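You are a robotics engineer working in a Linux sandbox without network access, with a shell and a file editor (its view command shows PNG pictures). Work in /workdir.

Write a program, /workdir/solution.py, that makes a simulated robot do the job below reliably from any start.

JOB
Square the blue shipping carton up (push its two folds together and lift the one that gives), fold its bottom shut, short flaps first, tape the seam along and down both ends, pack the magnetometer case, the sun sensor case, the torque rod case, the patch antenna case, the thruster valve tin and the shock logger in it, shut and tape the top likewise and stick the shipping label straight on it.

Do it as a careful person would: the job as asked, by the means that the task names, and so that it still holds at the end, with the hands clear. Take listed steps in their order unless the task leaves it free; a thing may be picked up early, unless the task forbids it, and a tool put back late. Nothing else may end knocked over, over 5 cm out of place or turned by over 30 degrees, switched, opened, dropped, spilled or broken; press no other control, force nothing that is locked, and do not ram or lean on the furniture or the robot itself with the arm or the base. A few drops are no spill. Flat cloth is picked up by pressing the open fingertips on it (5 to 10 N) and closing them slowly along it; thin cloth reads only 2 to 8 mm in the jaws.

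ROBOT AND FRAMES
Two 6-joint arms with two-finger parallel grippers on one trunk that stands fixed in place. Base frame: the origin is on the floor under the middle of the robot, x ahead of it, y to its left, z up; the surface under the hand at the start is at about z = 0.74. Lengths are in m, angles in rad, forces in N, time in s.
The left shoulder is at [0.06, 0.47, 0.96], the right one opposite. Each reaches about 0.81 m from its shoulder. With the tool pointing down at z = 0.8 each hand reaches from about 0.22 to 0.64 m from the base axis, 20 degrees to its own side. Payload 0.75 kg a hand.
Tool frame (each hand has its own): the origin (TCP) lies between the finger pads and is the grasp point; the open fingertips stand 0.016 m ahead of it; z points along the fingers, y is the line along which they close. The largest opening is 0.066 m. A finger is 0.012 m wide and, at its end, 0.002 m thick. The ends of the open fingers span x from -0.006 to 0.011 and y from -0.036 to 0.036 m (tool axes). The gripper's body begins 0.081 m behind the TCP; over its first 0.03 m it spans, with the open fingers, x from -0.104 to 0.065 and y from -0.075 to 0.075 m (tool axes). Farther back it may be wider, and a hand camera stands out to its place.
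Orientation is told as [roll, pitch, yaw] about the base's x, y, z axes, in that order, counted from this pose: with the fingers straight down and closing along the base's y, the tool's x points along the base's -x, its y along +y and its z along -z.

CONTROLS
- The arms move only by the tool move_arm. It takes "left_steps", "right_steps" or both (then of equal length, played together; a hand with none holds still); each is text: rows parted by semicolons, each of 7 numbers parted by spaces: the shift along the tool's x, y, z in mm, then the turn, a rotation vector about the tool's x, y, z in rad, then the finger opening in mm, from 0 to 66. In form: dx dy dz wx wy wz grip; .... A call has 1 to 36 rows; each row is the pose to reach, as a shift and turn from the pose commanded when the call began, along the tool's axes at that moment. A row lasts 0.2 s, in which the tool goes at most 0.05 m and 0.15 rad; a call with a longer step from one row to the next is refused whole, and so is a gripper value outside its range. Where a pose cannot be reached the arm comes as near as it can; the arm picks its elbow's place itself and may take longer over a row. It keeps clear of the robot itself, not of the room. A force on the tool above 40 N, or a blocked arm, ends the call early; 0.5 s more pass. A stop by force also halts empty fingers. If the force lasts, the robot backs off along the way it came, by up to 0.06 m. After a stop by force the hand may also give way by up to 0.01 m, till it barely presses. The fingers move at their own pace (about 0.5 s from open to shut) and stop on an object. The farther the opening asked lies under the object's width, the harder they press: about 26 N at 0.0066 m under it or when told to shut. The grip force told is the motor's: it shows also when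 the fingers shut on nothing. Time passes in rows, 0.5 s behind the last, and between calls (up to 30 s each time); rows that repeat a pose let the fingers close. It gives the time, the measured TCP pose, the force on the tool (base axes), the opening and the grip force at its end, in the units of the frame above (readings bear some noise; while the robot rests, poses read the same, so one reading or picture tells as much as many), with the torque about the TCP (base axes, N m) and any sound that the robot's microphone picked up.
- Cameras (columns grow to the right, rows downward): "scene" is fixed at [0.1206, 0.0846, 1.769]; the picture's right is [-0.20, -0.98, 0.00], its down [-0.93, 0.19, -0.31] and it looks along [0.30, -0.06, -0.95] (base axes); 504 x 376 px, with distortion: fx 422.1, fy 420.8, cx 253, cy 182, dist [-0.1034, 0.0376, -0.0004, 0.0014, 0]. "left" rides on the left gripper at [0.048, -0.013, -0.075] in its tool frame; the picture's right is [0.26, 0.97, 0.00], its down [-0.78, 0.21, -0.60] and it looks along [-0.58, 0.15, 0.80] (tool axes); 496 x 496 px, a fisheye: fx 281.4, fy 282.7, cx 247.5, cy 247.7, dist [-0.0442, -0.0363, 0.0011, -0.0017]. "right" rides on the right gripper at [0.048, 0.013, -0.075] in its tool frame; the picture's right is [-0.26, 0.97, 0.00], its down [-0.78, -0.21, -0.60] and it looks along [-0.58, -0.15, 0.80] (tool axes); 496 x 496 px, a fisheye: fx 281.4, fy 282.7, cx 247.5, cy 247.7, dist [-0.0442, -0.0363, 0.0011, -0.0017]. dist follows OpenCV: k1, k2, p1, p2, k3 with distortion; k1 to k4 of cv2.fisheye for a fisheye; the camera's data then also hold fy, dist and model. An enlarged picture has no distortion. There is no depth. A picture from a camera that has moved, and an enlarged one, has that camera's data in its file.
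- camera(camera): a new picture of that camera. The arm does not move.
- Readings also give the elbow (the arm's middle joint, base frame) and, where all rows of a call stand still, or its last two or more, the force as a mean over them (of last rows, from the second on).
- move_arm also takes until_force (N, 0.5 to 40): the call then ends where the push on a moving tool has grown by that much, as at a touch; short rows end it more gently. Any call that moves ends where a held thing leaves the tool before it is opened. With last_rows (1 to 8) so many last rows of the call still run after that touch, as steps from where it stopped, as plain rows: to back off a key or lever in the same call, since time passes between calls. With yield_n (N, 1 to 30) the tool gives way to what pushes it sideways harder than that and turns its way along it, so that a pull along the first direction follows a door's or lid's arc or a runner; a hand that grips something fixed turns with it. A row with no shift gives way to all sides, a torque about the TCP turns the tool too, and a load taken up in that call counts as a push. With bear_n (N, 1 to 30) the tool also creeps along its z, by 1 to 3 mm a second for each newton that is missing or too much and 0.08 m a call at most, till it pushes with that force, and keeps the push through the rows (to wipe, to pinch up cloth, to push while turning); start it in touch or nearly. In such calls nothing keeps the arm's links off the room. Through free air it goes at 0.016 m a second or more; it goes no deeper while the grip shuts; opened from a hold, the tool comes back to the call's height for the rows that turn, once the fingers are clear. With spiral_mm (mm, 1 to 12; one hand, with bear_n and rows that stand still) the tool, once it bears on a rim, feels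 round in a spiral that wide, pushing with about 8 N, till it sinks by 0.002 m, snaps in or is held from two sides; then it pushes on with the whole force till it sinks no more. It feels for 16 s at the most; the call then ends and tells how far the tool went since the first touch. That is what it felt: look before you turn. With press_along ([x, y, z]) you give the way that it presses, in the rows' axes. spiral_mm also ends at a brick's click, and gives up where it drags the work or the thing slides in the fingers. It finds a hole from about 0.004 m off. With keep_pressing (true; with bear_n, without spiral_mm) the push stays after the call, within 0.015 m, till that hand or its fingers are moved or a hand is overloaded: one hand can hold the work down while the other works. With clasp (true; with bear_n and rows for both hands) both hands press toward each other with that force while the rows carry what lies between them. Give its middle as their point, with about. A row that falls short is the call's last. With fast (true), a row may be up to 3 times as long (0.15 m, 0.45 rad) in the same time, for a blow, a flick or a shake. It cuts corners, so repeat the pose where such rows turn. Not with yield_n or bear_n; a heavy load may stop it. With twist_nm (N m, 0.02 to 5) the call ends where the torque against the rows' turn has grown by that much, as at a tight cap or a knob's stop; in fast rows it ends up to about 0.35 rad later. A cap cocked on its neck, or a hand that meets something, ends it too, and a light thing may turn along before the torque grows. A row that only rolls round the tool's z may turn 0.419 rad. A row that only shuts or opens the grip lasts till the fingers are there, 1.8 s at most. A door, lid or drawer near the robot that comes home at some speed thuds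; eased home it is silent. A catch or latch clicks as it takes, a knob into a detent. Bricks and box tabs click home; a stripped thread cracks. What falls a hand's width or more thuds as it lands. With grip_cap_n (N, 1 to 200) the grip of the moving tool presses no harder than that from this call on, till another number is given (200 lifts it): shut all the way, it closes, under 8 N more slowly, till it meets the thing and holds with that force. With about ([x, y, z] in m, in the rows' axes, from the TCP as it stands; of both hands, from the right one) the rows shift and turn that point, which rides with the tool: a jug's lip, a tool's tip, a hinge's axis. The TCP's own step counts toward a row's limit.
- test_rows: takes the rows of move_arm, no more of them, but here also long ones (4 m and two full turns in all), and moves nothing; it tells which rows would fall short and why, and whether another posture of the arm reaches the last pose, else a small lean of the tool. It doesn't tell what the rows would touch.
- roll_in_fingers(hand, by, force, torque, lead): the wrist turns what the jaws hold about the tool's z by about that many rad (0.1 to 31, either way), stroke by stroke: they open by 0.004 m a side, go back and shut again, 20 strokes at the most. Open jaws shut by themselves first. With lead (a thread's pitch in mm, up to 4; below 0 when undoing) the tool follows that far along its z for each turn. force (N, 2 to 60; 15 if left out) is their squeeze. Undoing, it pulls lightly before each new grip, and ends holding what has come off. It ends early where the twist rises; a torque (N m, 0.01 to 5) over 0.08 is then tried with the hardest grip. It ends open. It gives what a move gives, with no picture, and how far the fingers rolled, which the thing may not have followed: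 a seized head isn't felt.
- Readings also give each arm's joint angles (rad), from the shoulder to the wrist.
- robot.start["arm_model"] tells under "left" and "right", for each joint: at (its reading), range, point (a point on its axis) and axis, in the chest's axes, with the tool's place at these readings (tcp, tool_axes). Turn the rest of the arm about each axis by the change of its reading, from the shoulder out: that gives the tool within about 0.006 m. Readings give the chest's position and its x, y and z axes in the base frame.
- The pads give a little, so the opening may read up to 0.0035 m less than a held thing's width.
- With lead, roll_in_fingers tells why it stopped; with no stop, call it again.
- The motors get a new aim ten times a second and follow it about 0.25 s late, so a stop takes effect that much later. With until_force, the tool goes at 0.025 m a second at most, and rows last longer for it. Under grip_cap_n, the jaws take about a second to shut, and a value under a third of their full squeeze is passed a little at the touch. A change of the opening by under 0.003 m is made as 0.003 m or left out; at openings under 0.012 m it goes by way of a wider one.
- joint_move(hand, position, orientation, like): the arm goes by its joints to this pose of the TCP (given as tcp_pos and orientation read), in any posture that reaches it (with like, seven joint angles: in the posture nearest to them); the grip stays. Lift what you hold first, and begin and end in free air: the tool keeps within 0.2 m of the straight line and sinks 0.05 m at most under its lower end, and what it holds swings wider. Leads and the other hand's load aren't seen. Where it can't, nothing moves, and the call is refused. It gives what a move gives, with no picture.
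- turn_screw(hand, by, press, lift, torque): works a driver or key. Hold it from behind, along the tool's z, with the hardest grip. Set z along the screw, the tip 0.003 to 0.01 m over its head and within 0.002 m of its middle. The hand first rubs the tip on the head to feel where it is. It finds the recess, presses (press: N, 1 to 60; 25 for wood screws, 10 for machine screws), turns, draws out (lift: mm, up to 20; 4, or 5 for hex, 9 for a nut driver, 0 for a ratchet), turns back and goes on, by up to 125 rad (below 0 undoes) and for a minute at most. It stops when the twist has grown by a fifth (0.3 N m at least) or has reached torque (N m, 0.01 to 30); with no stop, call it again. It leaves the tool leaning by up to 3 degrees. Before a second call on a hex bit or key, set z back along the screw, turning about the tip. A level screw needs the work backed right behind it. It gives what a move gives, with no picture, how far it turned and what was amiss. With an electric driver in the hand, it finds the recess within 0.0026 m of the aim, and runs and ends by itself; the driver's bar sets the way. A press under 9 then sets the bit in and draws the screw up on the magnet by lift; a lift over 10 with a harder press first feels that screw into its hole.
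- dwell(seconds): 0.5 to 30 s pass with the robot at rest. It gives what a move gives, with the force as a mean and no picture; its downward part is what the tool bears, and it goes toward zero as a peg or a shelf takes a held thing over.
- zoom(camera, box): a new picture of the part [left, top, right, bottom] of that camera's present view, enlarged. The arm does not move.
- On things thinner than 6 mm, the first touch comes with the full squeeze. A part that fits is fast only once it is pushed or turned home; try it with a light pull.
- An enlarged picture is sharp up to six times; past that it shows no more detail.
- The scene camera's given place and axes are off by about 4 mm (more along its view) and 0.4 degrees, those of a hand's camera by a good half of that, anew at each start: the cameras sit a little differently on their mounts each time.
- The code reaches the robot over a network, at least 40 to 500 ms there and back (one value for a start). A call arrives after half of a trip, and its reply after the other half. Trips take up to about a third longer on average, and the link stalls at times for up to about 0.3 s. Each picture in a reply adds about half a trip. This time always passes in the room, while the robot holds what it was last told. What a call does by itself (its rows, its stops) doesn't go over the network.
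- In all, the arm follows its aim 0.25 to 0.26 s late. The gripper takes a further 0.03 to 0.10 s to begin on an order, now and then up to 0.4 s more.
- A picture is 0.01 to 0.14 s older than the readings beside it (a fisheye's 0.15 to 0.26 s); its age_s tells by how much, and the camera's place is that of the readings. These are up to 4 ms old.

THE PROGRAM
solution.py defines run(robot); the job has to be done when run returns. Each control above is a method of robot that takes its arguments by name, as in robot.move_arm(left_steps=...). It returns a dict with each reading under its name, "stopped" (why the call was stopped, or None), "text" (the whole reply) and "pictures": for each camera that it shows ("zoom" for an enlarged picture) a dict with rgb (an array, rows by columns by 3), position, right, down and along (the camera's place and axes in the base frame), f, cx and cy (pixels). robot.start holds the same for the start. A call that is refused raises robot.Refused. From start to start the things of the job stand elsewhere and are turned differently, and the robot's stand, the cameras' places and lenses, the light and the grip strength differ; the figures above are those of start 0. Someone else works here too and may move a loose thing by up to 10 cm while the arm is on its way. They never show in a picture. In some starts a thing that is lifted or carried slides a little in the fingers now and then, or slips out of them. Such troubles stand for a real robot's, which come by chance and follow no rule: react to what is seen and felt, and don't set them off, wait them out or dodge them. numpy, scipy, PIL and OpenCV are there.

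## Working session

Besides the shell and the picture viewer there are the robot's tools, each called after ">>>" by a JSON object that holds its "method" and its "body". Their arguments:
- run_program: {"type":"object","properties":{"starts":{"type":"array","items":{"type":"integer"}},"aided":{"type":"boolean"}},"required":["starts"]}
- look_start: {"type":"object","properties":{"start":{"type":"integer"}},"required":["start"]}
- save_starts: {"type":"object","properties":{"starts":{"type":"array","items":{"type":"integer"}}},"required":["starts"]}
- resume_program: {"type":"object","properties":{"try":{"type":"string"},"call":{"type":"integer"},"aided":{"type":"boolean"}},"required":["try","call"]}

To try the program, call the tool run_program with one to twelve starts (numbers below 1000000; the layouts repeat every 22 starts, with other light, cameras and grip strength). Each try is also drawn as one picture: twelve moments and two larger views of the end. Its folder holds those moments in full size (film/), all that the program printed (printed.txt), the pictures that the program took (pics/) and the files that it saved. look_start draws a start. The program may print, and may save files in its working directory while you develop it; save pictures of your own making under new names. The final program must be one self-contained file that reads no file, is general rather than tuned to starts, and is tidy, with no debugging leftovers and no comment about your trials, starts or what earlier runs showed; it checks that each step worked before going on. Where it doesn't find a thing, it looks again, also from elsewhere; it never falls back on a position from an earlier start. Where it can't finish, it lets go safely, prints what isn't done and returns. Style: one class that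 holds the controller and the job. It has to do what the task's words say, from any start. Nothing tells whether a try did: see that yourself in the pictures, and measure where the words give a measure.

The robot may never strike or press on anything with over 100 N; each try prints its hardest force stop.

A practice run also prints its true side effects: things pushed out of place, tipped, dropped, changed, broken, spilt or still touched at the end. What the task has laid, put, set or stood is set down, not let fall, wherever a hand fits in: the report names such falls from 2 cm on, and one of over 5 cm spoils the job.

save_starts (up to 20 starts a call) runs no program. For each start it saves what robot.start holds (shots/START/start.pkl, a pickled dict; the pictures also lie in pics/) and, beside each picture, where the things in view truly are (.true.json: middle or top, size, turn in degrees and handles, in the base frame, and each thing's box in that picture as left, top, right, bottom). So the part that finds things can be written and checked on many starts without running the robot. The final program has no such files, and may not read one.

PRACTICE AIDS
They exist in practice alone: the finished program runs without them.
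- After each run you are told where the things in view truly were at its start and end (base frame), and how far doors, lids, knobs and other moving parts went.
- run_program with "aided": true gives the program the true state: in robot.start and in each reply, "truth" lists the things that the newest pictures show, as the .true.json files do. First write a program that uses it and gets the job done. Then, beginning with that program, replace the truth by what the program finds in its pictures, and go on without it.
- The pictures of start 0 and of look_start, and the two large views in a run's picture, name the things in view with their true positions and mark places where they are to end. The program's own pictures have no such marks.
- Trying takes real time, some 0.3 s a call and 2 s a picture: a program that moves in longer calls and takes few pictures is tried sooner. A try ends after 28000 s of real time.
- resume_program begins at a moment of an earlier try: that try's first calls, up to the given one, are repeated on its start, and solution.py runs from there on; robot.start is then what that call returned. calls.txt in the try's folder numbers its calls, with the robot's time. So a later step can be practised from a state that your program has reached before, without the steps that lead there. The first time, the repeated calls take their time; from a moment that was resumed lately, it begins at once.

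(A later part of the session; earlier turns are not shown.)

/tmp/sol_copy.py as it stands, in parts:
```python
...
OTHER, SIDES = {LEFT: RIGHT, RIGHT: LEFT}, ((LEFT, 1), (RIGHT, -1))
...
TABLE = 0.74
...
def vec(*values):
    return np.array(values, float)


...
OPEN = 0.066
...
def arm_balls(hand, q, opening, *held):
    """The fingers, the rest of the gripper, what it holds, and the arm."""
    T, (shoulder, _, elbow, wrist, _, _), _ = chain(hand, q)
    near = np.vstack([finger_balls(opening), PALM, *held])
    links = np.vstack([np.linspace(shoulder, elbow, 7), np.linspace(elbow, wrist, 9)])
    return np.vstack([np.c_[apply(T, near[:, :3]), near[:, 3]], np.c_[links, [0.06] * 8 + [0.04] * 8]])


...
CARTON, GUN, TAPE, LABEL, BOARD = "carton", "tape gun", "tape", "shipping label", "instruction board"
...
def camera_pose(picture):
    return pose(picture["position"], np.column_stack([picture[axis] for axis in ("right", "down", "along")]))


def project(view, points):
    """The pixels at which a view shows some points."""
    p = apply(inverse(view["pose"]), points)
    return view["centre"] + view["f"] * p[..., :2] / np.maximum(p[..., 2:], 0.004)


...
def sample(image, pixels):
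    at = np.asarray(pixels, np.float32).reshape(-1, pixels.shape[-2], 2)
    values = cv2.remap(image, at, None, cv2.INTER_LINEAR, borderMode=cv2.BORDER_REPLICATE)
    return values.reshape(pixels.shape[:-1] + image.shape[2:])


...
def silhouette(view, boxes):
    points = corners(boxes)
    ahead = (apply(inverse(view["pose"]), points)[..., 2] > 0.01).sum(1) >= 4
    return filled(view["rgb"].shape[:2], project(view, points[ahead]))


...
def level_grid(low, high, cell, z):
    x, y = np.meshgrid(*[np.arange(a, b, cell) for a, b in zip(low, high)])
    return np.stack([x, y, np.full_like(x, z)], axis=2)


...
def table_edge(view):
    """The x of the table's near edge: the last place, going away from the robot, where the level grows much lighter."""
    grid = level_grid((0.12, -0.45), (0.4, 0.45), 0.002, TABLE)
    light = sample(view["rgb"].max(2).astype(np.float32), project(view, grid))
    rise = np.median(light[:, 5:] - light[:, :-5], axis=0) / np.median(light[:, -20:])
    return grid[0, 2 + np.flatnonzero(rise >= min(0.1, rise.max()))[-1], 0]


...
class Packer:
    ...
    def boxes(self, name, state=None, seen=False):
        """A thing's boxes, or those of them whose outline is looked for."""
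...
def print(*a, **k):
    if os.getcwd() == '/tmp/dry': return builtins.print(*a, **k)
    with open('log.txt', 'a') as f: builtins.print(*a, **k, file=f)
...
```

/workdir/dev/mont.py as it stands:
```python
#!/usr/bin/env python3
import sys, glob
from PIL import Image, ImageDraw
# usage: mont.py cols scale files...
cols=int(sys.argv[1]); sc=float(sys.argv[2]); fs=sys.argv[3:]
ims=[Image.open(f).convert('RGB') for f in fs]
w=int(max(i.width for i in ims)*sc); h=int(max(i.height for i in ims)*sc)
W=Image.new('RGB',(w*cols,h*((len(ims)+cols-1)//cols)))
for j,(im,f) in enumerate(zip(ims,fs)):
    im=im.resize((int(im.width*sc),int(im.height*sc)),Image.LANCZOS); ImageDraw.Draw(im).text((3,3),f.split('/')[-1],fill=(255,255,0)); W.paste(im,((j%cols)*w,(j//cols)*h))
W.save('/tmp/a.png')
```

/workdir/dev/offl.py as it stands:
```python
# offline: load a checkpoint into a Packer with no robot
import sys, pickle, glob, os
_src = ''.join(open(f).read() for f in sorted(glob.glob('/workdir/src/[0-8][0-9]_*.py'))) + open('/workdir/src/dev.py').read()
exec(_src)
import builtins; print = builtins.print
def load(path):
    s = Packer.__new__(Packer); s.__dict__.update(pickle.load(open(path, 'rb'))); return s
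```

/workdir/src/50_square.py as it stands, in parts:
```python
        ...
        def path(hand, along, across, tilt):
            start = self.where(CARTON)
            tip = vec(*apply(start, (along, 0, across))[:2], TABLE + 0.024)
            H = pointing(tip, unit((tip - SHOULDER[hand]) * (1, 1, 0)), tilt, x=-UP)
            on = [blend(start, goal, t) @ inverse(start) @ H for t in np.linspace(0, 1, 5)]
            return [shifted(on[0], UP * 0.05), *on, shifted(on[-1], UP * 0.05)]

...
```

View /tmp/a.png

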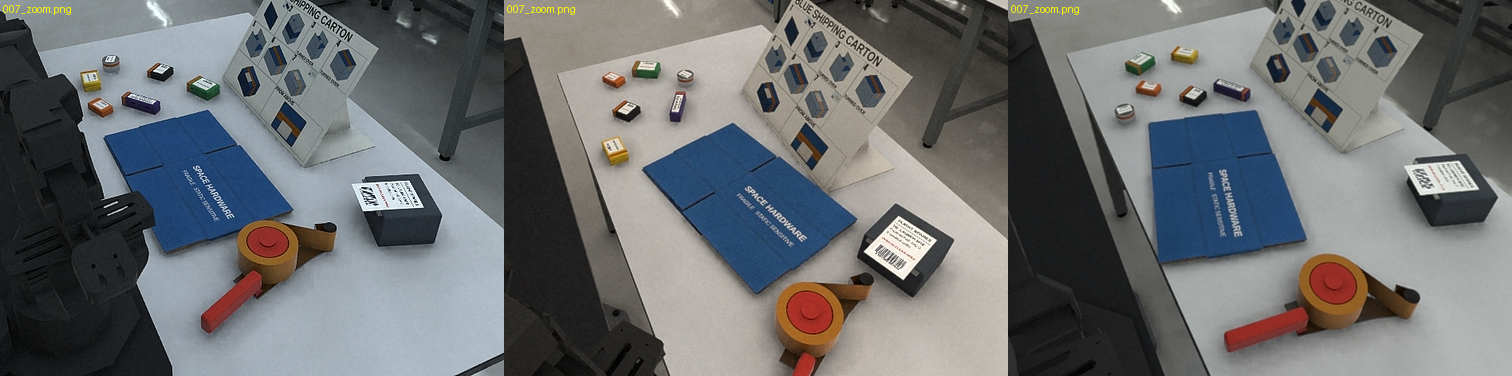

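```bash
cd /workdir; cat src/50_square.py
```

```text
    # ------------------------------------------------------------ squaring up

    def shear(self):
        """The angle between the carton's walls: 0 when it is flat."""
        return self.state[PART[FOLDS]][0]

    def lying(self):
        """Of the carton on its side: the middle of the wall on the table, and the way along it to the left."""
        T = self.where(CARTON)
        return vec(*(T[:2, 3] + T[:2, 0] * WIDTH / 2 * math.cos(self.shear())), TABLE), T[:3, 0]

    def sheared(self, degrees, drift=0):
        """The pose and the folds' angles of the carton on its side, opened by so much and pushed to the right."""
        foot, u = self.lying()
        middle = foot + UP * CARD - u * drift + WIDTH / 2 * (UP * math.sin(rad(degrees)) - u * math.cos(rad(degrees)))
        return facing(middle, np.cross(UP, u), x=u), (degrees, 0, 0, 0, 0)

    def see_lying(self):
        """Measure where the carton lies and how far it has opened. Near square, only a side view tells that."""
        self.see_guesses([self.sheared(degrees) for degrees in (math.degrees(self.shear()), 60, 40, 20, 2, 90)], LYING)
        if self.shear() > rad(75) and self.look_from_above(LEFT, self.where(CARTON)[:3, 3], 0.3, (0.7, -0.4)):
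            self.expect_carton(*self.sheared(math.degrees(self.shear())), LYING)
            self.see(CARTON, LEFT, 0.03)
            self.park(LEFT)

    def square_up(self):
        """Open the flat carton. It gives only to a push at the height of its creases, so a few heights are tried."""
        self.see_lying()
        for heights in ((0, 0), (-0.001, -0.0015), (0.001, 0.0015), (-0.001, 0.0015), (0.001, -0.0015)) * 2:
            for _ in range(3):
                if self.shear() > rad(12) or self.room_to_open(self.where(CARTON)) or not self.slide_flat():
                    break
            if self.shear() < rad(12):
                self.lift_fold(heights)
            if self.shear() > rad(12):
                self.overbend()
            if self.shear() > rad(84):
                return
        raise Failed("the carton doesn't stay square")

    def room_to_open(self, T):
        """Tells whether the flat carton, at a pose, would be clear of the robot's stand and have its folds in reach."""
        actual = self.where(CARTON)
        self.expect(CARTON, T)
        try:
            return corners(self.boxes(CARTON))[..., 0].min() > 0.18 and self.to_folds((0, 0)) and self.to_folds()
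        except Failed:
            return False
        finally:
            self.expect(CARTON, actual)

    def slide_flat(self):
        """Slide the flat carton by the fingertips to a place where it can be opened. Tells whether there is one."""
        T, boxes = self.where(CARTON), self.boxes(CARTON)
        others = balls_round(self.surroundings(CARTON, "table", "platform"))
        spots = [facing((x, y, T[2, 3]), (-1, 0, 0), x=(0, 1, 0))
                 for x in (0.36, 0.39, 0.34, 0.43) for y in (-0.07, -0.03, -0.11, 0.01, -0.15)]
        clear = (spot for spot in spots
                 if all(clearance(others, placed(blend(T, spot, t) @ inverse(T), boxes)) > 0 for t in (0.5, 0.75, 1)))
        goal, paths = next(filter(self.room_to_open, clear), None), {}

        def path(hand, along, across, tilt):
            start = self.where(CARTON)
            tip = vec(*apply(start, (along, 0, across))[:2], TABLE + 0.024)
            H = pointing(tip, unit((tip - SHOULDER[hand]) * (1, 1, 0)), tilt, x=-UP)
            on = [blend(start, goal, t) @ inverse(start) @ H for t in np.linspace(0, 1, 5)]
            return [shifted(on[0], UP * 0.05), *on, shifted(on[-1], UP * 0.05)]

        def plan():
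            goals = {}
            for hand, side in SIDES:
                choices = itertools.product((0.1 * side, 0.15 * side), (0, -0.04, 0.04, 0.09), (25, 40, 10))
                paths[hand], q = self.easiest("slide the flat carton", [path(hand, *choice) for choice in choices],
                                              lambda poses: {hand: poses}, CARTON, "table", opening=0.03, most=0.7)
                goals[hand] = q[hand], 0.03
            return goals

        if goal is None:
            return False
        self.approach(CARTON, plan)
        self.move({hand: paths[hand][1] for hand in HANDS}, 0.06)
        depths = self.lower_onto({hand: paths[hand][1] for hand in HANDS}, np.arange(0.004, 0.035, 0.003))
        self.move({hand: [shifted(H, -UP * depths[hand]) for H in paths[hand][2:-1]] for hand in HANDS}, 0.03)
        self.move({hand: shifted(self.at(hand), UP * 0.06) for hand in HANDS}, 0.06)
        self.park(*HANDS)
        self.see_guesses([(blend(T, goal, t), (2, 0, 0, 0, 0)) for t in (1, 0.7, 0.3, 0)], LYING)
        return True

    def lower_onto(self, poses, depths):
        """Lower hands step by step below some poses, each till it bears on something. Gives how far they went."""
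        free, gone = {hand: self.reading[hand + "_force"][2] for hand in poses}, {}
        for depth in depths:
            high = [hand for hand in poses if self.reading[hand + "_force"][2] < free[hand] + 10]
            if high:
                gone.update(dict.fromkeys(high, depth))
                self.move({hand: shifted(poses[hand], -UP * depth) for hand in high}, 0.012, rest=1)
        return gone

    def at_fold(self, hand, angle, out=0.0, up=0.0):
        """A hand at its fold when the carton is sheared to so many degrees.

        The left fingers prop their fold, and in the end push the carton along. Of the right ones the lower is at
        the crease, or, with some depth, behind the wall while the upper is on the top.
        """
        (foot, u), (along, tilt, skew, drift, height, depth) = self.lying(), self.stance[hand]
        foot = foot + np.cross(UP, u) * along - u * np.interp(angle, (64, 80), (0, drift)) + UP * (height + up)
        skewed = rot(UP * rad(np.interp(angle, (50, 80), (skew, skew / 2 * (hand == LEFT))))) @ u
        if hand == LEFT:
            tip = foot + u * (LENGTH / 2 + 0.004 + out) + UP * np.interp(angle, (54, 64), (0.0025, 0.012))
            return pointing(tip, -skewed, np.interp(angle, (70, 88), (tilt, 44 + abs(skew) / 10)), y=skewed)
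        tilt = np.interp(angle, (30, 70, 100, 135), (tilt, 32, 32, 24))
        slant = max(rad(angle), SQUARE - rad(tilt))
        wall = WIDTH * (UP * math.sin(rad(angle)) - u * math.cos(rad(angle)))
        behind = depth * (ASTRIDE * math.sin(rad(tilt)) / math.sin(slant) - CARD)
        tip = foot - u * (LENGTH / 2 + 0.003 + out) + UP * CARD + wall
        tip += behind * (u * math.cos(slant) - UP * math.sin(slant))
        return pointing(tip, skewed, tilt, y=skewed) @ pose((0, ASTRIDE / 2, 0))

    def to_folds(self, heights=None):
        """Each hand's joint angles and opening beside its fold, held so that it can follow that fold.

        With heights it is to lift the fold, and without to bend the carton past square.
        """
        start, goals = math.degrees(self.shear()), {}
        drifts = [0] if heights else np.clip(self.lying()[0][1] + 0.04, 0.04, 0.11) + vec(0, 0.04, -0.04)

        def sweep(choice):
            self.stance[hand] = choice
            return {hand: [self.at_fold(hand, start, 0.012, 0.05), self.at_fold(hand, start, 0.012)]
                    + [self.at_fold(hand, angle) for angle in np.linspace(start, end, 13)]
                    + [self.at_fold(hand, end, 0.06, 0.1)]}

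        ends, depth = ((66, 75), 0) if heights else ((88, 135), 1)
        for hand, height, end, opening in zip(HANDS, heights or (0, 0), ends, (0, ASTRIDE)):
            choices = [(along, tilt, skew, drift, height, depth)
                       for tilt in (28, 20) for skew in (0, -25, 25, -45, 45)
                       for drift in (drifts if hand == LEFT else self.stance[LEFT][3:4])
                       for along in (0, 0.035, -0.035)]
            self.stance[hand], q = self.easiest("reach the folds", choices, sweep, CARTON, "table", opening=opening)
            goals[hand] = q[hand], opening
        return goals

    def bend(self, angles, share=1.0, hands=HANDS, speed=0.06, rest=0):
        """Follow the folds through some angles, pushing with a share of the force that this takes."""
        paths, u = {hand: [] for hand in hands}, self.lying()[1]
        for angle in angles:
            inward = np.interp(angle, (12, 26, 60, 80, 88, 105, 135), (19, 15, 8, 8, 18, 16, 10))
            onward = np.interp(angle, (2, 90, 135), (0, 6.5, 9))
            force = share * rot(np.cross(UP, u) * rad(angle)) @ (u * inward + UP * onward)
            for hand in hands:
                push = force if hand == RIGHT else -u * (force @ u)
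                paths[hand].append(self.pressing(hand, self.at_fold(hand, angle), push))
        return self.move(paths, speed, rest)

    def leave_folds(self, degrees, *hands):
        """Draw hands back from the carton, which is then sheared by about so much."""
        u = self.lying()[1]
        self.move({hand: [shifted(self.at(hand), u * (out if hand == LEFT else -out) + UP * up)
                          for out, up in ((0.008, 0.004), (0.05, 0.08))] for hand in hands}, 0.08)
        self.expect_carton(*self.sheared(degrees, self.stance[RIGHT][3]), LYING)
        self.stance[RIGHT] = self.stance[RIGHT][:3] + (0,) + self.stance[RIGHT][4:]
        self.park(*hands)

    def free_fingers(self):
        """Draw the hands off the flat carton. If it comes with one of them, the other holds it down meanwhile."""
        for _ in range(3):
            foot, u = self.lying()
            self.move({hand: self.at_fold(hand, 0, 0.03, 0.002) for hand in HANDS}, 0.03)
            self.loosen(CARTON)
            self.see(CARTON, SCENE, 0.04)
            came = (self.lying()[0] - foot) @ u
            if abs(came) < 0.012:
                return
            hand = RIGHT if came > 0 else LEFT
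            over = [self.at_fold(hand, 0, out, 0.03) for out in (0.03, -0.15)]
            self.move({hand: over + [self.pressing(hand, self.at_fold(hand, 0, -0.15, 0.004), -UP * 15)]}, 0.05)
            self.move({OTHER[hand]: self.at_fold(OTHER[hand], 0, 0.02, 0.002)}, 0.02, rest=2)
            self.move({hand: over[::-1]}, 0.06)

    def lift_fold(self, heights):
        """Push the two folds together and lift the right one; push harder if the whole carton rises with it."""
        def span():
            return math.dist(self.at(LEFT)[:3, 3], apply(self.at(RIGHT), (0, -ASTRIDE / 2, 0)))

        self.approach(CARTON, lambda: self.to_folds(heights))
        start = math.degrees(self.shear())
        self.move({hand: [self.at_fold(hand, start, 0.01, 0.05), self.at_fold(hand, 1, 0.01, 0.003)]
                   for hand in HANDS}, 0.08)
        self.lower_onto({hand: self.at_fold(hand, 0, 0.01) for hand in HANDS}, (0.002, 0.004, 0.006))
        for hand in HANDS:
            self.touches_table(hand)
        gives = (self.move({hand: [self.at_fold(hand, start, out) for out in (0.01, 0)] for hand in HANDS}, 0.02)
                 and self.bend([start], speed=0.03) and span() > LENGTH + WIDTH - 0.015)
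        if gives:
            before = span()
            gives = self.bend(np.linspace(start, 26, 7)[1:], speed=0.04)
            if gives and before - span() < 0.005:
                gives = self.bend([26], 1.5, speed=0.02, rest=3)
            gives = gives and 0.005 < before - span() < 0.028
            if gives and self.bend(range(30, 76, 5), rest=15):
                self.bend((68, 60, 52, 44), 0.2)
            else:
                self.bend(np.linspace(26, start, 5), 0.6)
        if not gives:
            self.free_fingers()
        self.leave_folds(25 if gives else start, *HANDS)
        self.see_lying()

    def overbend(self):
        """Bend the carton far past square, as it springs back by some 50 degrees."""
        self.approach(CARTON, self.to_folds)
        start = math.degrees(self.shear()) - 2
        self.move({hand: [self.at_fold(hand, start, 0.012, up) for up in (0.05, 0)] for hand in HANDS}, 0.06)
        if self.bend([start], 0.5) and self.bend(np.linspace(start + 4, 88, 14)):
            self.leave_folds(88, LEFT)
            if self.bend(range(92, 138, 4), 1, [RIGHT], rest=20):
                self.bend(range(132, 95, -6), 0.6, [RIGHT])
                self.bend((92, 86), 0.1, [RIGHT])
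            self.leave_folds(90, RIGHT)
        else:
            self.leave_folds(start, *HANDS)
        self.see_lying()
```

```bash
cd /workdir; ls runs/139_start1029/film; awk '/checkpoint s2/{p=1} p' runs/139_start1029/log.txt | cut -c1-120 | sed -n '50,75p'; python3 dev/mont.py 3 1 runs/139_start1029/f0119_carton.png runs/139_start1029/f0136_carton.png runs/139_start1029/f0139_carton.png runs/139_start1029/film/04* runs/139_start1029/film/05* runs/139_start1029/film/11*
```

```text
00_0s.png
01_24s.png
02_49s.png
03_88s.png
04_114s.png
05_150s.png
06_195s.png
07_249s.png
08_316s.png
09_447s.png
10_555s.png
11_656s.png
  [136] fit carton scene 0.02 [ 0.541 -0.186  0.746] 103.9 [2. 0. 0. 0. 0.] 
  [143] fit carton scene 0.20 [0.502 0.048 0.828] 99.6 [95.  0.  0.  0. -0.] 
  [144] fit carton scene 0.02 [ 0.382 -0.069  0.828] 100.2 [88.  0.  0.  0.  0.] 
  [136] fit carton scene 0.18 [ 0.507 -0.09   0.829] 97.8 [99. -0. -0. -1.  0.] 
  [145] fit carton scene 0.18 [ 0.508 -0.091  0.829] 97.6 [99. -0. -0. -1.  0.] 
  [147] fit carton scene 0.13 [0.494 0.055 0.828] 99.5 [100.  -0.  -0.  -0.   0.] 
  [148] fit carton scene 0.29 [ 0.418 -0.103  0.828] 99.5 [99. -1. -0. -1.  0.] 
  [150] fit carton scene 0.15 [0.501 0.053 0.828] 99.4 [98. -0. -0. -0.  0.] 
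  [151] fit carton scene 0.28 [ 0.418 -0.104  0.828] 99.5 [99. -1. -0. -1.  0.] 
  [156] fit carton right 0.03 [ 0.539 -0.021  0.829] 100.4 [99. -0. -0. -1.  0.] [-0.9 -0.2  0.3  2.5  0.4 -2.5]
  [165] fit carton left 0.29 [0.505 0.024 0.829] 96.9 [99. -0. -0. -1.  0.] [ 0.9 -0.1  0.3 -2.   1.1  0.2]
  [171] fit carton right 0.04 [ 0.392 -0.028  0.828] 132.1 [99. -0. -0. -0.  0.] [-0.9 -0.3  0.2  2.5  0.3 -2.5]
  [183] fit carton left 0.23 [0.396 0.054 0.829] 98.4 [99. -0. -0. -1.  0.] [ 0.9 -0.1  0.3 -2.1  1.1  0.2]
  [199] fit carton scene 0.19 [ 0.441 -0.1    0.828] 98.2 [99. -0. -0. -1.  0.] 
  [200] fit carton scene 0.08 [0.466 0.094 0.829] 103.4 [98. -0. -0. -1.  0.] 
  [201] fit carton scene 0.17 [0.502 0.054 0.828] 99.4 [99. -0. -0. -1.  0.] 
  [202] fit carton scene 0.07 [ 0.52  -0.114  0.828] 78.9 [98. -0. -0. -1.  0.] 
Mishap: the carton is nowhere to be seen.
  [204] fit carton scene 0.17 [ 0.51  -0.093  0.828] 95.8 [102.   0.   0.   0.   0.] 
  [204] fit carton scene 0.07 [ 0.515 -0.148  0.817] 95.0 [61.  0. -0. -0.  0.] 
  [204] fit carton scene 0.07 [ 0.521 -0.172  0.798] 100.2 [33.  0.  0.  0.  0.] 
  [204] fit carton scene 0.07 [ 0.532 -0.175  0.773] 100.8 [22.  0.  0.  0.  0.] 
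  [204] fit carton scene 0.02 [ 0.529 -0.197  0.746] 98.8 [2. 0. 0. 0. 0.] 
  [204] fit carton scene 0.16 [ 0.512 -0.088  0.829] 96.7 [98.  0.  0. -0.  0.] 
  [205] fit carton scene 0.15 [0.493 0.054 0.828] 99.6 [100.   0.  -0.   0.   0.] 
  [206] fit carton scene 0.28 [ 0.421 -0.105  0.827] 99.6 [103.  -0.   0.   0.   0.] 
```

View /tmp/a.png

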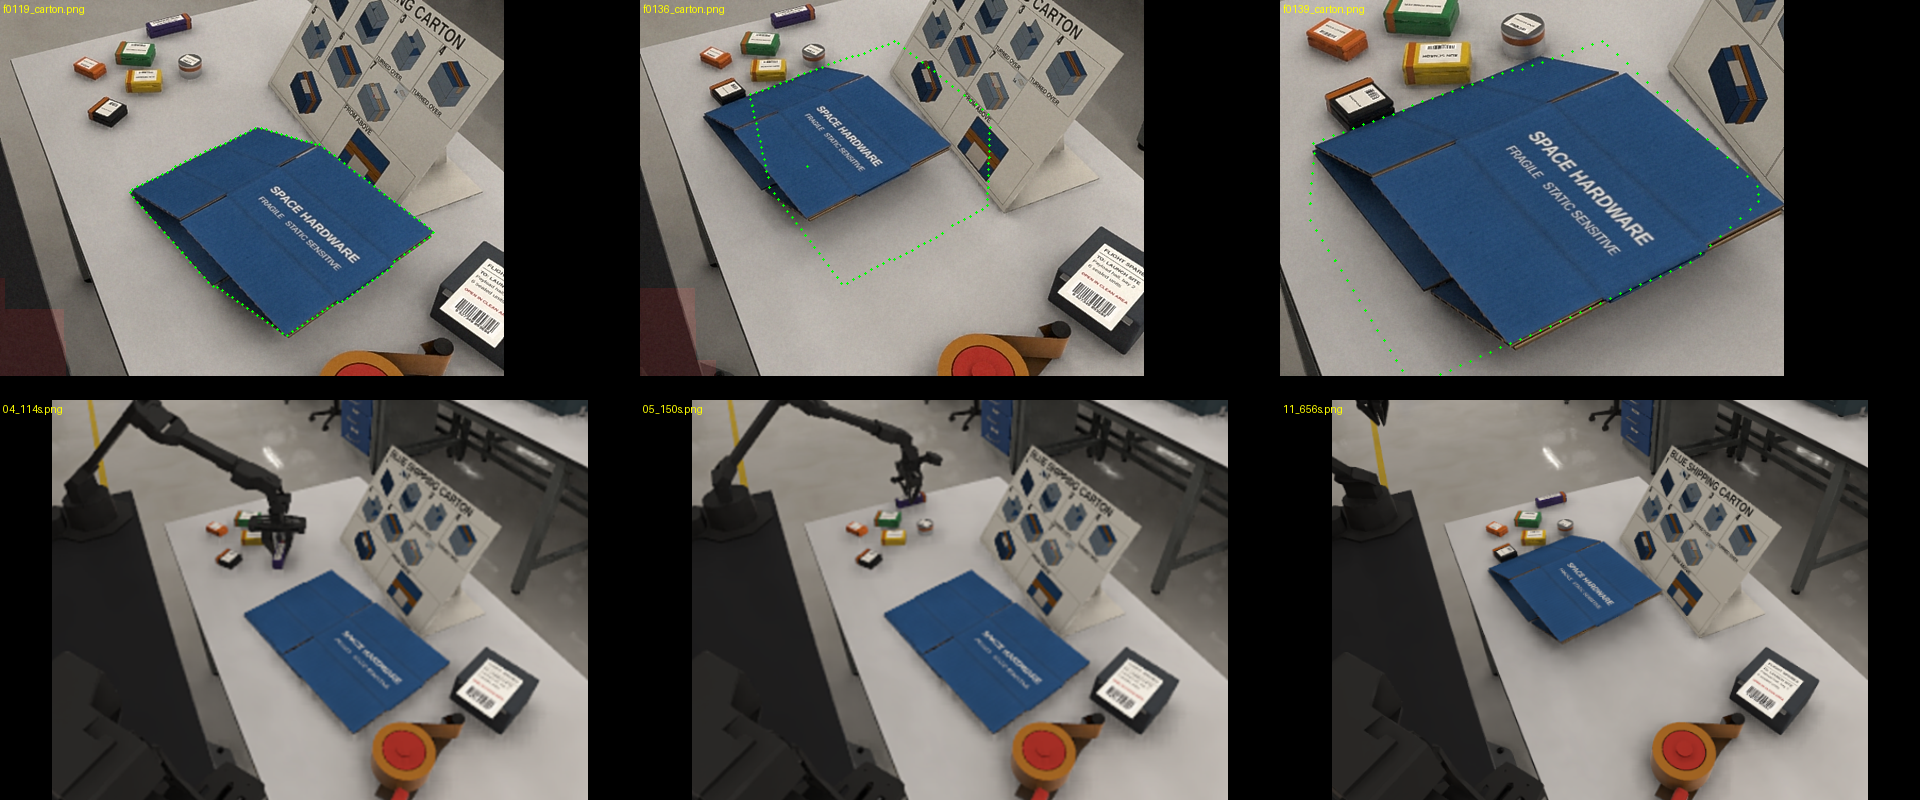

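```bash
cd /workdir; cat > /tmp/t6.py <<'E'
import glob,re,numpy as np
rows=[]
for f in sorted(glob.glob('runs/1[1-9][0-9]_start*/log.txt')):
    L=open(f).read().split('\n')
    for i,l in enumerate(L):
        if re.search(r"easiest reach the folds \[.*, 1\] \{'r'",l):
            mv=[m for m in L[i+1:i+9] if ' mv ' in m][:3]
            if len(mv)<3 or any('easiest' in m for m in L[i+1:i+5]): continue
            P=[[np.array(x.split(),float) for x in re.findall(r'\[([-\d. e]+)\]',m.split('mv')[1])] for m in mv]
            rows.append((f.split('/')[1],P[0][0][2],P[1][0][2],np.linalg.norm(P[1][1]),np.linalg.norm(P[1][0]-P[0][0]),np.linalg.norm(P[2][0]-P[2][3]),np.linalg.norm(P[2][4]),P[2][0][2]))
A=np.array([r[1:] for r in rows]); print(len(A))
np.set_printoptions(precision=4,suppress=True,linewidth=200)
print('z0 z1 lag1 went span lagR z2'); print(np.percentile(A,[0,2,10,50,90,98,100],axis=0))
for r in sorted(rows,key=lambda r:-r[5])[:5]: print(r[0],np.array(r[1:]))
for r in sorted(rows,key=lambda r:-r[2])[:6]: print(r[0],np.array(r[1:]))
E
python3 /tmp/t6.py
```

```text
77
z0 z1 lag1 went span lagR z2
[[ 0.742   0.743   1.7321  0.012   0.2576  1.      0.747 ]
 [ 0.742   0.743   2.1228  0.0122  0.2613  1.7188  0.7475]
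 [ 0.7426  0.744   2.6769  0.0131  0.2774 20.818   0.749 ]
 [ 0.744   0.748   5.9161  0.016   0.2824 24.4949  0.755 ]
 [ 0.745   0.753   9.2085  0.0215  0.2862 29.7454  0.758 ]
 [ 0.7579  0.7595 11.6378  0.0227  0.2882 33.6165  0.761 ]
 [ 0.763   0.761  12.9615  0.023   0.2921 37.6431  0.763 ]]
139_start1029 [ 0.745   0.754   3.7417  0.0214  0.2921 37.6431  0.763 ]
133_start138 [ 0.743   0.745   9.1652  0.0141  0.2883 28.1425  0.749 ]
112_start81 [ 0.745   0.749   8.6023  0.0185  0.2882 24.2487  0.756 ]
113_start103 [ 0.745   0.749   8.6023  0.0176  0.2874 26.0768  0.757 ]
139_start1084 [ 0.742   0.745   8.775   0.0143  0.287  29.1719  0.75  ]
113_start104 [0.763  0.761  5.4772 0.0123 0.2576 1.     0.761 ]
113_start103 [0.76   0.76   7.2801 0.0143 0.2614 2.     0.761 ]
113_start104 [0.756  0.759  3.     0.0135 0.2611 1.4142 0.756 ]
113_start103 [ 0.754   0.758   3.1623  0.0179  0.2767 21.1896  0.755 ]
113_start104 [ 0.745   0.754   4.1231  0.0188  0.2754 23.1948  0.755 ]
139_start1029 [ 0.745   0.754   3.7417  0.0214  0.2921 37.6431  0.763 ]
```

```bash
cd /workdir; cat > /tmp/t7.py <<'E'
exec(open('/workdir/dev/offl.py').read())
import json,re,collections
def table_edge2(view):
    grid = level_grid((0.12, -0.45), (0.4, 0.45), 0.002, TABLE)
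    pixels = project(view, grid)
    shown = (sample(view["hidden"], pixels) > 0).mean(1)
    pixels = pixels[shown <= np.percentile(shown, 25)]
    light = sample(view["rgb"].max(2).astype(np.float32), pixels)
    rise = np.median(light[:, 5:] - light[:, :-5], axis=0) / np.median(light[:, -20:])
    return grid[0, 2 + np.flatnonzero(rise >= min(0.1, rise.max()))[-1], 0], len(pixels), np.percentile(shown, 25), rise.max()
d=collections.defaultdict(list)
for f in sorted(glob.glob('runs/1[1-9][0-9]_start*/s0.pkl')):
    k=int(re.search(r'start(\d+)',f).group(1)); D=os.path.dirname(f)
    s=load(f)
    z=sorted(glob.glob(D+'/pics/*_zoom.png'))[0]
    pic=json.load(open(z[:-3]+'json')); rgb=np.array(Image.open(z).convert('RGB'))
    view=dict(rgb=rgb,pose=camera_pose(pic),f=pic['f'],centre=vec(pic['cx'],pic['cy']))
    parks=getattr(s,'parks',None) or {h:vec(sd,-0.75,2.2,0,1.55,0) for h,sd in SIDES}
    balls=np.vstack([arm_balls(h,parks[h],OPEN) for h in HANDS])
    cubes = np.concatenate([balls[:, None, :3], view["pose"][:3, :3].T * balls[:, 3, None, None]], axis=1)
    view["hidden"] = silhouette(view, cubes)
    e0=table_edge(view); e1=table_edge2(view)
    view["hidden"] = view["hidden"] | silhouette(view, s.boxes(CARTON))
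    e2=table_edge2(view)
    if abs(e0-e1[0])>0.003 or abs(e0-e2[0])>0.003 or k>1000: print(k,k%22,round(s.edge,3),round(e0,3),np.array(e1),np.array(e2))
E
python3 /tmp/t7.py
```

```text
70 4 0.248 0.248 [  0.248 450.      0.      0.534] [  0.252 222.      0.      0.469]
121 11 0.25 0.25 [  0.25  429.      0.      0.514] [  0.256 217.      0.      0.705]
129 19 0.24 0.24 [  0.284 433.      0.      1.287] [  0.24  222.      0.      0.895]
135 3 0.294 0.294 [  0.34  358.      0.      1.381] [  0.294 157.      0.      0.786]
143 11 0.244 0.244 [  0.178 343.      0.      0.742] [  0.244 122.      0.      0.586]
1013 1 0.206 0.206 [  0.206 278.      0.      1.365] [  0.204 116.      0.107   0.793]
1026 14 0.248 0.248 [  0.248 170.      0.      1.133] [  0.248 116.      0.436   0.975]
1029 17 0.236 0.236 [  0.236 256.      0.      0.595] [  0.236 204.      0.      0.596]
1038 4 0.262 0.262 [  0.264 114.      0.079   1.081] [  0.262 126.      0.121   0.799]
1053 19 0.256 0.256 [  0.3   271.      0.      1.131] [  0.258 123.      0.      0.601]
1061 5 0.248 0.248 [  0.248 122.      0.171   0.947] [  0.248 113.      0.195   0.862]
1064 8 0.358 0.358 [  0.202 118.      0.364   0.069] [  0.202 120.      0.536   0.053]
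1077 21 0.256 0.256 [  0.258 123.      0.021   0.634] [  0.258 113.      0.023   0.631]
1084 6 0.238 0.238 [  0.238 117.      0.379   0.838] [  0.238 117.      0.429   0.797]
1096 18 0.234 0.234 [  0.234 159.      0.      0.832] [  0.234 117.      0.55    0.848]
```

```bash
cd /workdir; cat > /tmp/t7.py <<'E'
exec(open('/workdir/dev/offl.py').read())
import json,re,collections
def table_edge2(view):
    grid = level_grid((0.12, -0.55), (0.4, 0.6), 0.002, TABLE)
    light = sample(view["rgb"].max(2).astype(np.float32), project(view, grid))
    rise = (light[:, 5:] - light[:, :-5]) / np.median(light[:, -20:])
    inside = sample(view["hidden"], project(view, grid))[:, 2:-3] == 0
    out=[]
    for w in (1, inside):
        votes = ((np.clip(rise,-0.2,0.2)/0.2) * w).sum(0)
        i = np.flatnonzero(votes >= votes.max() *0.6)[-1]
        rest = votes[i+6:].max() if i+6<len(votes) else 0
        out += [grid[0, 2 + i, 0], votes.max(), rest]
    return np.array(out)
d=collections.defaultdict(list)
n=0
for f in sorted(glob.glob('runs/1[0-9][0-9]_start*/s0.pkl')):
    k=int(re.search(r'start(\d+)',f).group(1)); D=os.path.dirname(f)
    s=load(f)
    z=sorted(glob.glob(D+'/pics/*_zoom.png'))[0]
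    pic=json.load(open(z[:-3]+'json')); rgb=np.array(Image.open(z).convert('RGB'))
    view=dict(rgb=rgb,pose=camera_pose(pic),f=pic['f'],centre=vec(pic['cx'],pic['cy']))
    parks=getattr(s,'parks',None) or {h:vec(sd,-0.75,2.2,0,1.55,0) for h,sd in SIDES}
    balls=np.vstack([arm_balls(h,parks[h],OPEN) for h in HANDS])
    cubes = np.concatenate([balls[:, None, :3], view["pose"][:3, :3].T * balls[:, 3, None, None]], axis=1)
    view["hidden"] = silhouette(view, cubes)
    e0=table_edge(view); e1=table_edge2(view); n+=1
    if abs(e0-e1[0])>0.005 or e1[2]>0.35*e1[1] or k>1000: print(k,k%22,round(e0,3),e1)
print(n)
E
python3 /tmp/t7.py
```

```text
121 11 0.25 [  0.202 530.58  312.344   0.202 530.58  312.344]
1013 1 0.206 [  0.206 458.488  46.332   0.206 416.938  49.735]
1026 14 0.248 [  0.248 410.935  73.342   0.246 250.435  27.515]
1029 17 0.236 [  0.236 469.206  40.055   0.236 452.97   40.055]
1038 4 0.262 [  0.26  530.36   35.546   0.26  530.36   35.546]
1053 19 0.256 [  0.256 472.469 157.116   0.256 464.048 157.116]
1061 5 0.248 [  0.248 477.614  66.116   0.248 463.558  66.116]
1064 8 0.358 [  0.216 194.132 100.52    0.388  98.516   0.   ]
1077 21 0.256 [  0.254 544.377   4.824   0.254 544.377   4.824]
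1084 6 0.238 [  0.238 542.163  51.53    0.238 232.059  51.53 ]
1096 18 0.234 [  0.234 423.762 133.996   0.234 236.988  92.865]
108
```

```bash
cd /workdir/src; cp -r /workdir/src /workdir/dev/src_run139; grep -n "self.edge\|WORKTOP\|PLATFORM" *.py | grep -v "^dev\|^t[0-9l]\|^y" | cut -c1-170; cat y.py yr.py mk.sh dry_more.py; cat dry.py | head -40
```

```text
05_shapes.py:152:PLATFORM = np.vstack([box((-0.12, 0, 0.533), (0.6, 1.4, 0.6)), box((-0.27, 0, 1.3), (0.16, 0.16, 1))])
05_shapes.py:153:WORKTOP = ((0.2, -0.72), (0.85, 0.72))
30_motion.py:14:        self.fixtures = {"platform": PLATFORM, "table": box((0.7, 0, TABLE - 0.1), (1.1, 2.4, 0.2))}
30_motion.py:15:        self.edge, self.gun_place, self.lower_flaps, self.fallen = None, None, 0, set()
40_seeing.py:169:                           if x > self.edge and not (name in ITEMS and self.screens(BOARD, (x, y, T[2, 3])))]
40_seeing.py:187:        points = level_grid(np.maximum(area[0], (self.edge, -1)) + 0.04, area[1], 0.11, TABLE).reshape(-1, 3)
40_seeing.py:195:        if not self.seek(name, self.scan(SCENE, WORKTOP)):
40_seeing.py:255:        self.edge = table_edge(whole)
55_carry.py:15:        near = max(self.edge + 0.085, 0.35)
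70_pack.py:158:        places = [p for p in level_grid((self.edge + 0.07, -0.6), (0.6, 0.6), 0.025, T[2, 3]).reshape(-1, 3)
def run(robot, first=0, load=None, last=99):
    def go(s):
        for i, (words, *step) in list(enumerate(s.steps()))[first:last + 1]:
            print('==', i, words); ok = s.attempt(*step); s.told(); s.checkpoint('s%d' % i)
            if not ok:
                print('NOT DONE', words); builtins.print('NOT DONE', words)
                if step[0] != s.return_gun: break
            if i in (4, 6, 7, 15): T = s.where(CARTON); print('NOTE %.2f,%.2f,%d' % (*T[:2, 3], round(math.degrees(azimuth(T[:3, 0])))), '')
            if i == 13: s.park(*HANDS)
            if i in (6, 13, 15, 18): s.shot('p%02d' % i, SCENE, s.where(CARTON)[:3, 3] + UP * 0.04, 0.17)
        s.attempt(s.clear_hands)
    stages(robot, go, load=load)

_run = run
def run(robot):
    for f in sorted(glob.glob('/workdir/runs/*/s[0-9]*.pkl'))[::-1]:
        d = pickle.load(open(f, 'rb'))
        if 'last' in d and np.allclose(d['last'][1:], np.r_[robot.start['left_tcp_pos'], robot.start['right_tcp_pos']], atol=0.002) and -1 < robot.start['time'] - d['last'][0] < 12:
            k = int(re.search(r's(\d+).pkl', f).group(1)); return _run(robot, k + 1, 's%d' % k, k + MORE)
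    builtins.print('no checkpoint')
#!/bin/bash
cd /workdir/src; cat [0-8][0-9]_*.py dev.py tr.py "$@" > ../solution.py
import textwrap
_SRC=open(os.environ.get('SOL','/workdir/solution.py')).read()
def patch(name,*pairs):
    i=_SRC.index('    def '+name+'('); m=re.search(r'\n(    def |    # ---|\S)',_SRC[i+8:]); src=textwrap.dedent(_SRC[i:i+8+m.start()])
    for a,b in pairs:
        assert a in src,(name,a); src=src.replace(a,b)
    exec(src,globals()); setattr(Packer,name,globals()[name])
patch('lift_fold',(' and span() > LENGTH + WIDTH - 0.015',''),(' and 0.005 < before - span() < 0.028',''))
_roll=Packer.roll
Packer.roll=lambda s,*a,**k:_roll(s,*a,**k) or True
patch('press_roller',('(trails(point + inward * depth) - free > (0.009, 0.0004)).any()','trails(point + inward * depth) is not None and depth > 0.03'))
Packer.looks_like=lambda s,n,p,*a,**k:np.full(len(p),float(n==TAPE))
patch('pick',('abs(self.gap(hand) - width) > 0.006','False'))
Packer.gap=lambda s,h:max(s.reading[h+'_finger_gap'],{GUN:0.0216,LABEL:0,None:0}.get(s.holding[h],min(ITEMS.get(s.holding[h],(0,0))[:2])))
patch('grasp_handle',('abs(self.gap(RIGHT) - 0.022) > 0.004','False'))

Packer.line_up=lambda s:None
Packer.upper_side=Dev.upper_side=lambda s,T: round(T[2,2])
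#!/usr/bin/env python3
# dry run of solution.py on an ideal robot that always sees what it expects: checks reach, clearance and row sizes
import sys, pickle, json, os, numpy as np
st=int(sys.argv[1]); os.environ['DRY']=f'start{st}'; exec(open(os.environ.get('SOL','/workdir/solution.py')).read())
S0=pickle.load(open(f'/workdir/shots/{st}/start.pkl','rb')); TR={t['name']:t for t in json.load(open(f'/workdir/shots/{st}/pics/000_scene.true.json'))['things']}
class R:
    class Refused(Exception): pass
    def __init__(s): s.start=dict(S0); s.t=0
    def rep(s):
        r={k:v for k,v in s.start.items() if k!='pictures'}; r.update(stopped=None,time=s.t,text=''); p=s.p
        for h in HANDS:
            if h not in p.joints: continue
            T=backed(forward(h,p.joints[h]),TIP); r[h+'_tcp_pos']=list(T[:3,3]); r[h+'_orientation']=list(Rotation.from_matrix(T[:3,:3]@FINGERS_DOWN).as_euler('xyz')); r[h+'_joint angles']=list(np.insert(p.joints[h]*JOINT_SIGN[h],2,0)); r[h+'_finger_gap']=p.grip[h]
        return r
    def move_arm(s,**k): s.t+=0.2*max(len(v.split(';')) for n,v in k.items() if 'steps' in n)+0.7; return s.rep()
    def joint_move(s,**k): return s.rep()
    def dwell(s,seconds): s.t+=seconds; return s.rep()
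    def zoom(s,camera,box):
        p=dict(s.start['pictures'][camera])
        if camera in HANDS: T=forward(camera,s.p.joints[camera])@s.p.mounts[camera]; p.update(position=T[:3,3],right=T[:3,0],down=T[:3,1],along=T[:3,2])
        return dict(s.rep(),pictures={'zoom':p})
_init=Dev.__init__
def init(s,robot,*a): robot.p=s; _init(s,robot,*a)
Dev.__init__=init; Dev.fit=lambda s,n,v,r,*a:(1,s.state.copy(),s.doubt.copy()); Dev.told=lambda s,t='':None
_send=Packer.send
def send(s,rows,**o):
    for h in rows:
        d=np.abs(np.diff([s.joints[h]]+[q for q,_ in rows[h]],axis=0)).max()
        if d>0.45: print('JUMP',h,d)
    return _send(s,rows,**o)
Packer.send=send
def survey(s):
    L=pickle.load(open('/workdir/dev/layouts.pkl','rb'))[st]; s.park(RIGHT,LEFT); x,y,a=L[CARTON]; u=-heading(rad(a)); s.forget(FOLDS,[.003]*5,(rad(2),0,0,0,0)); s.expect(CARTON,facing(vec(x,y,TABLE)-u*0.085,np.cross(UP,u),x=u))
    for n in (*ITEMS,GUN,LABEL): x,y,a=L[n]; s.expect(n,upright((x,y,TABLE+HEIGHTS[n]),rad(a+90*(n==LABEL))))
    s.fixtures['feeder']=placed(s.where(LABEL),FEEDER); s.edge=L['edge']; s.expect(BOARD,upright((*L['foot'][:2],TABLE+0.002),L['foot'][2]))
Dev.survey=survey; Dev.calibrate=lambda s:None
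if len(sys.argv)<3: Dev.show=lambda s,t='':None
if os.path.exists('/workdir/src/dry_more.py'): exec(open('/workdir/src/dry_more.py').read())
os.makedirs('/tmp/dry',exist_ok=True); os.chdir('/tmp/dry'); r=R(); run(r); print('dry end',st,r.t)
```

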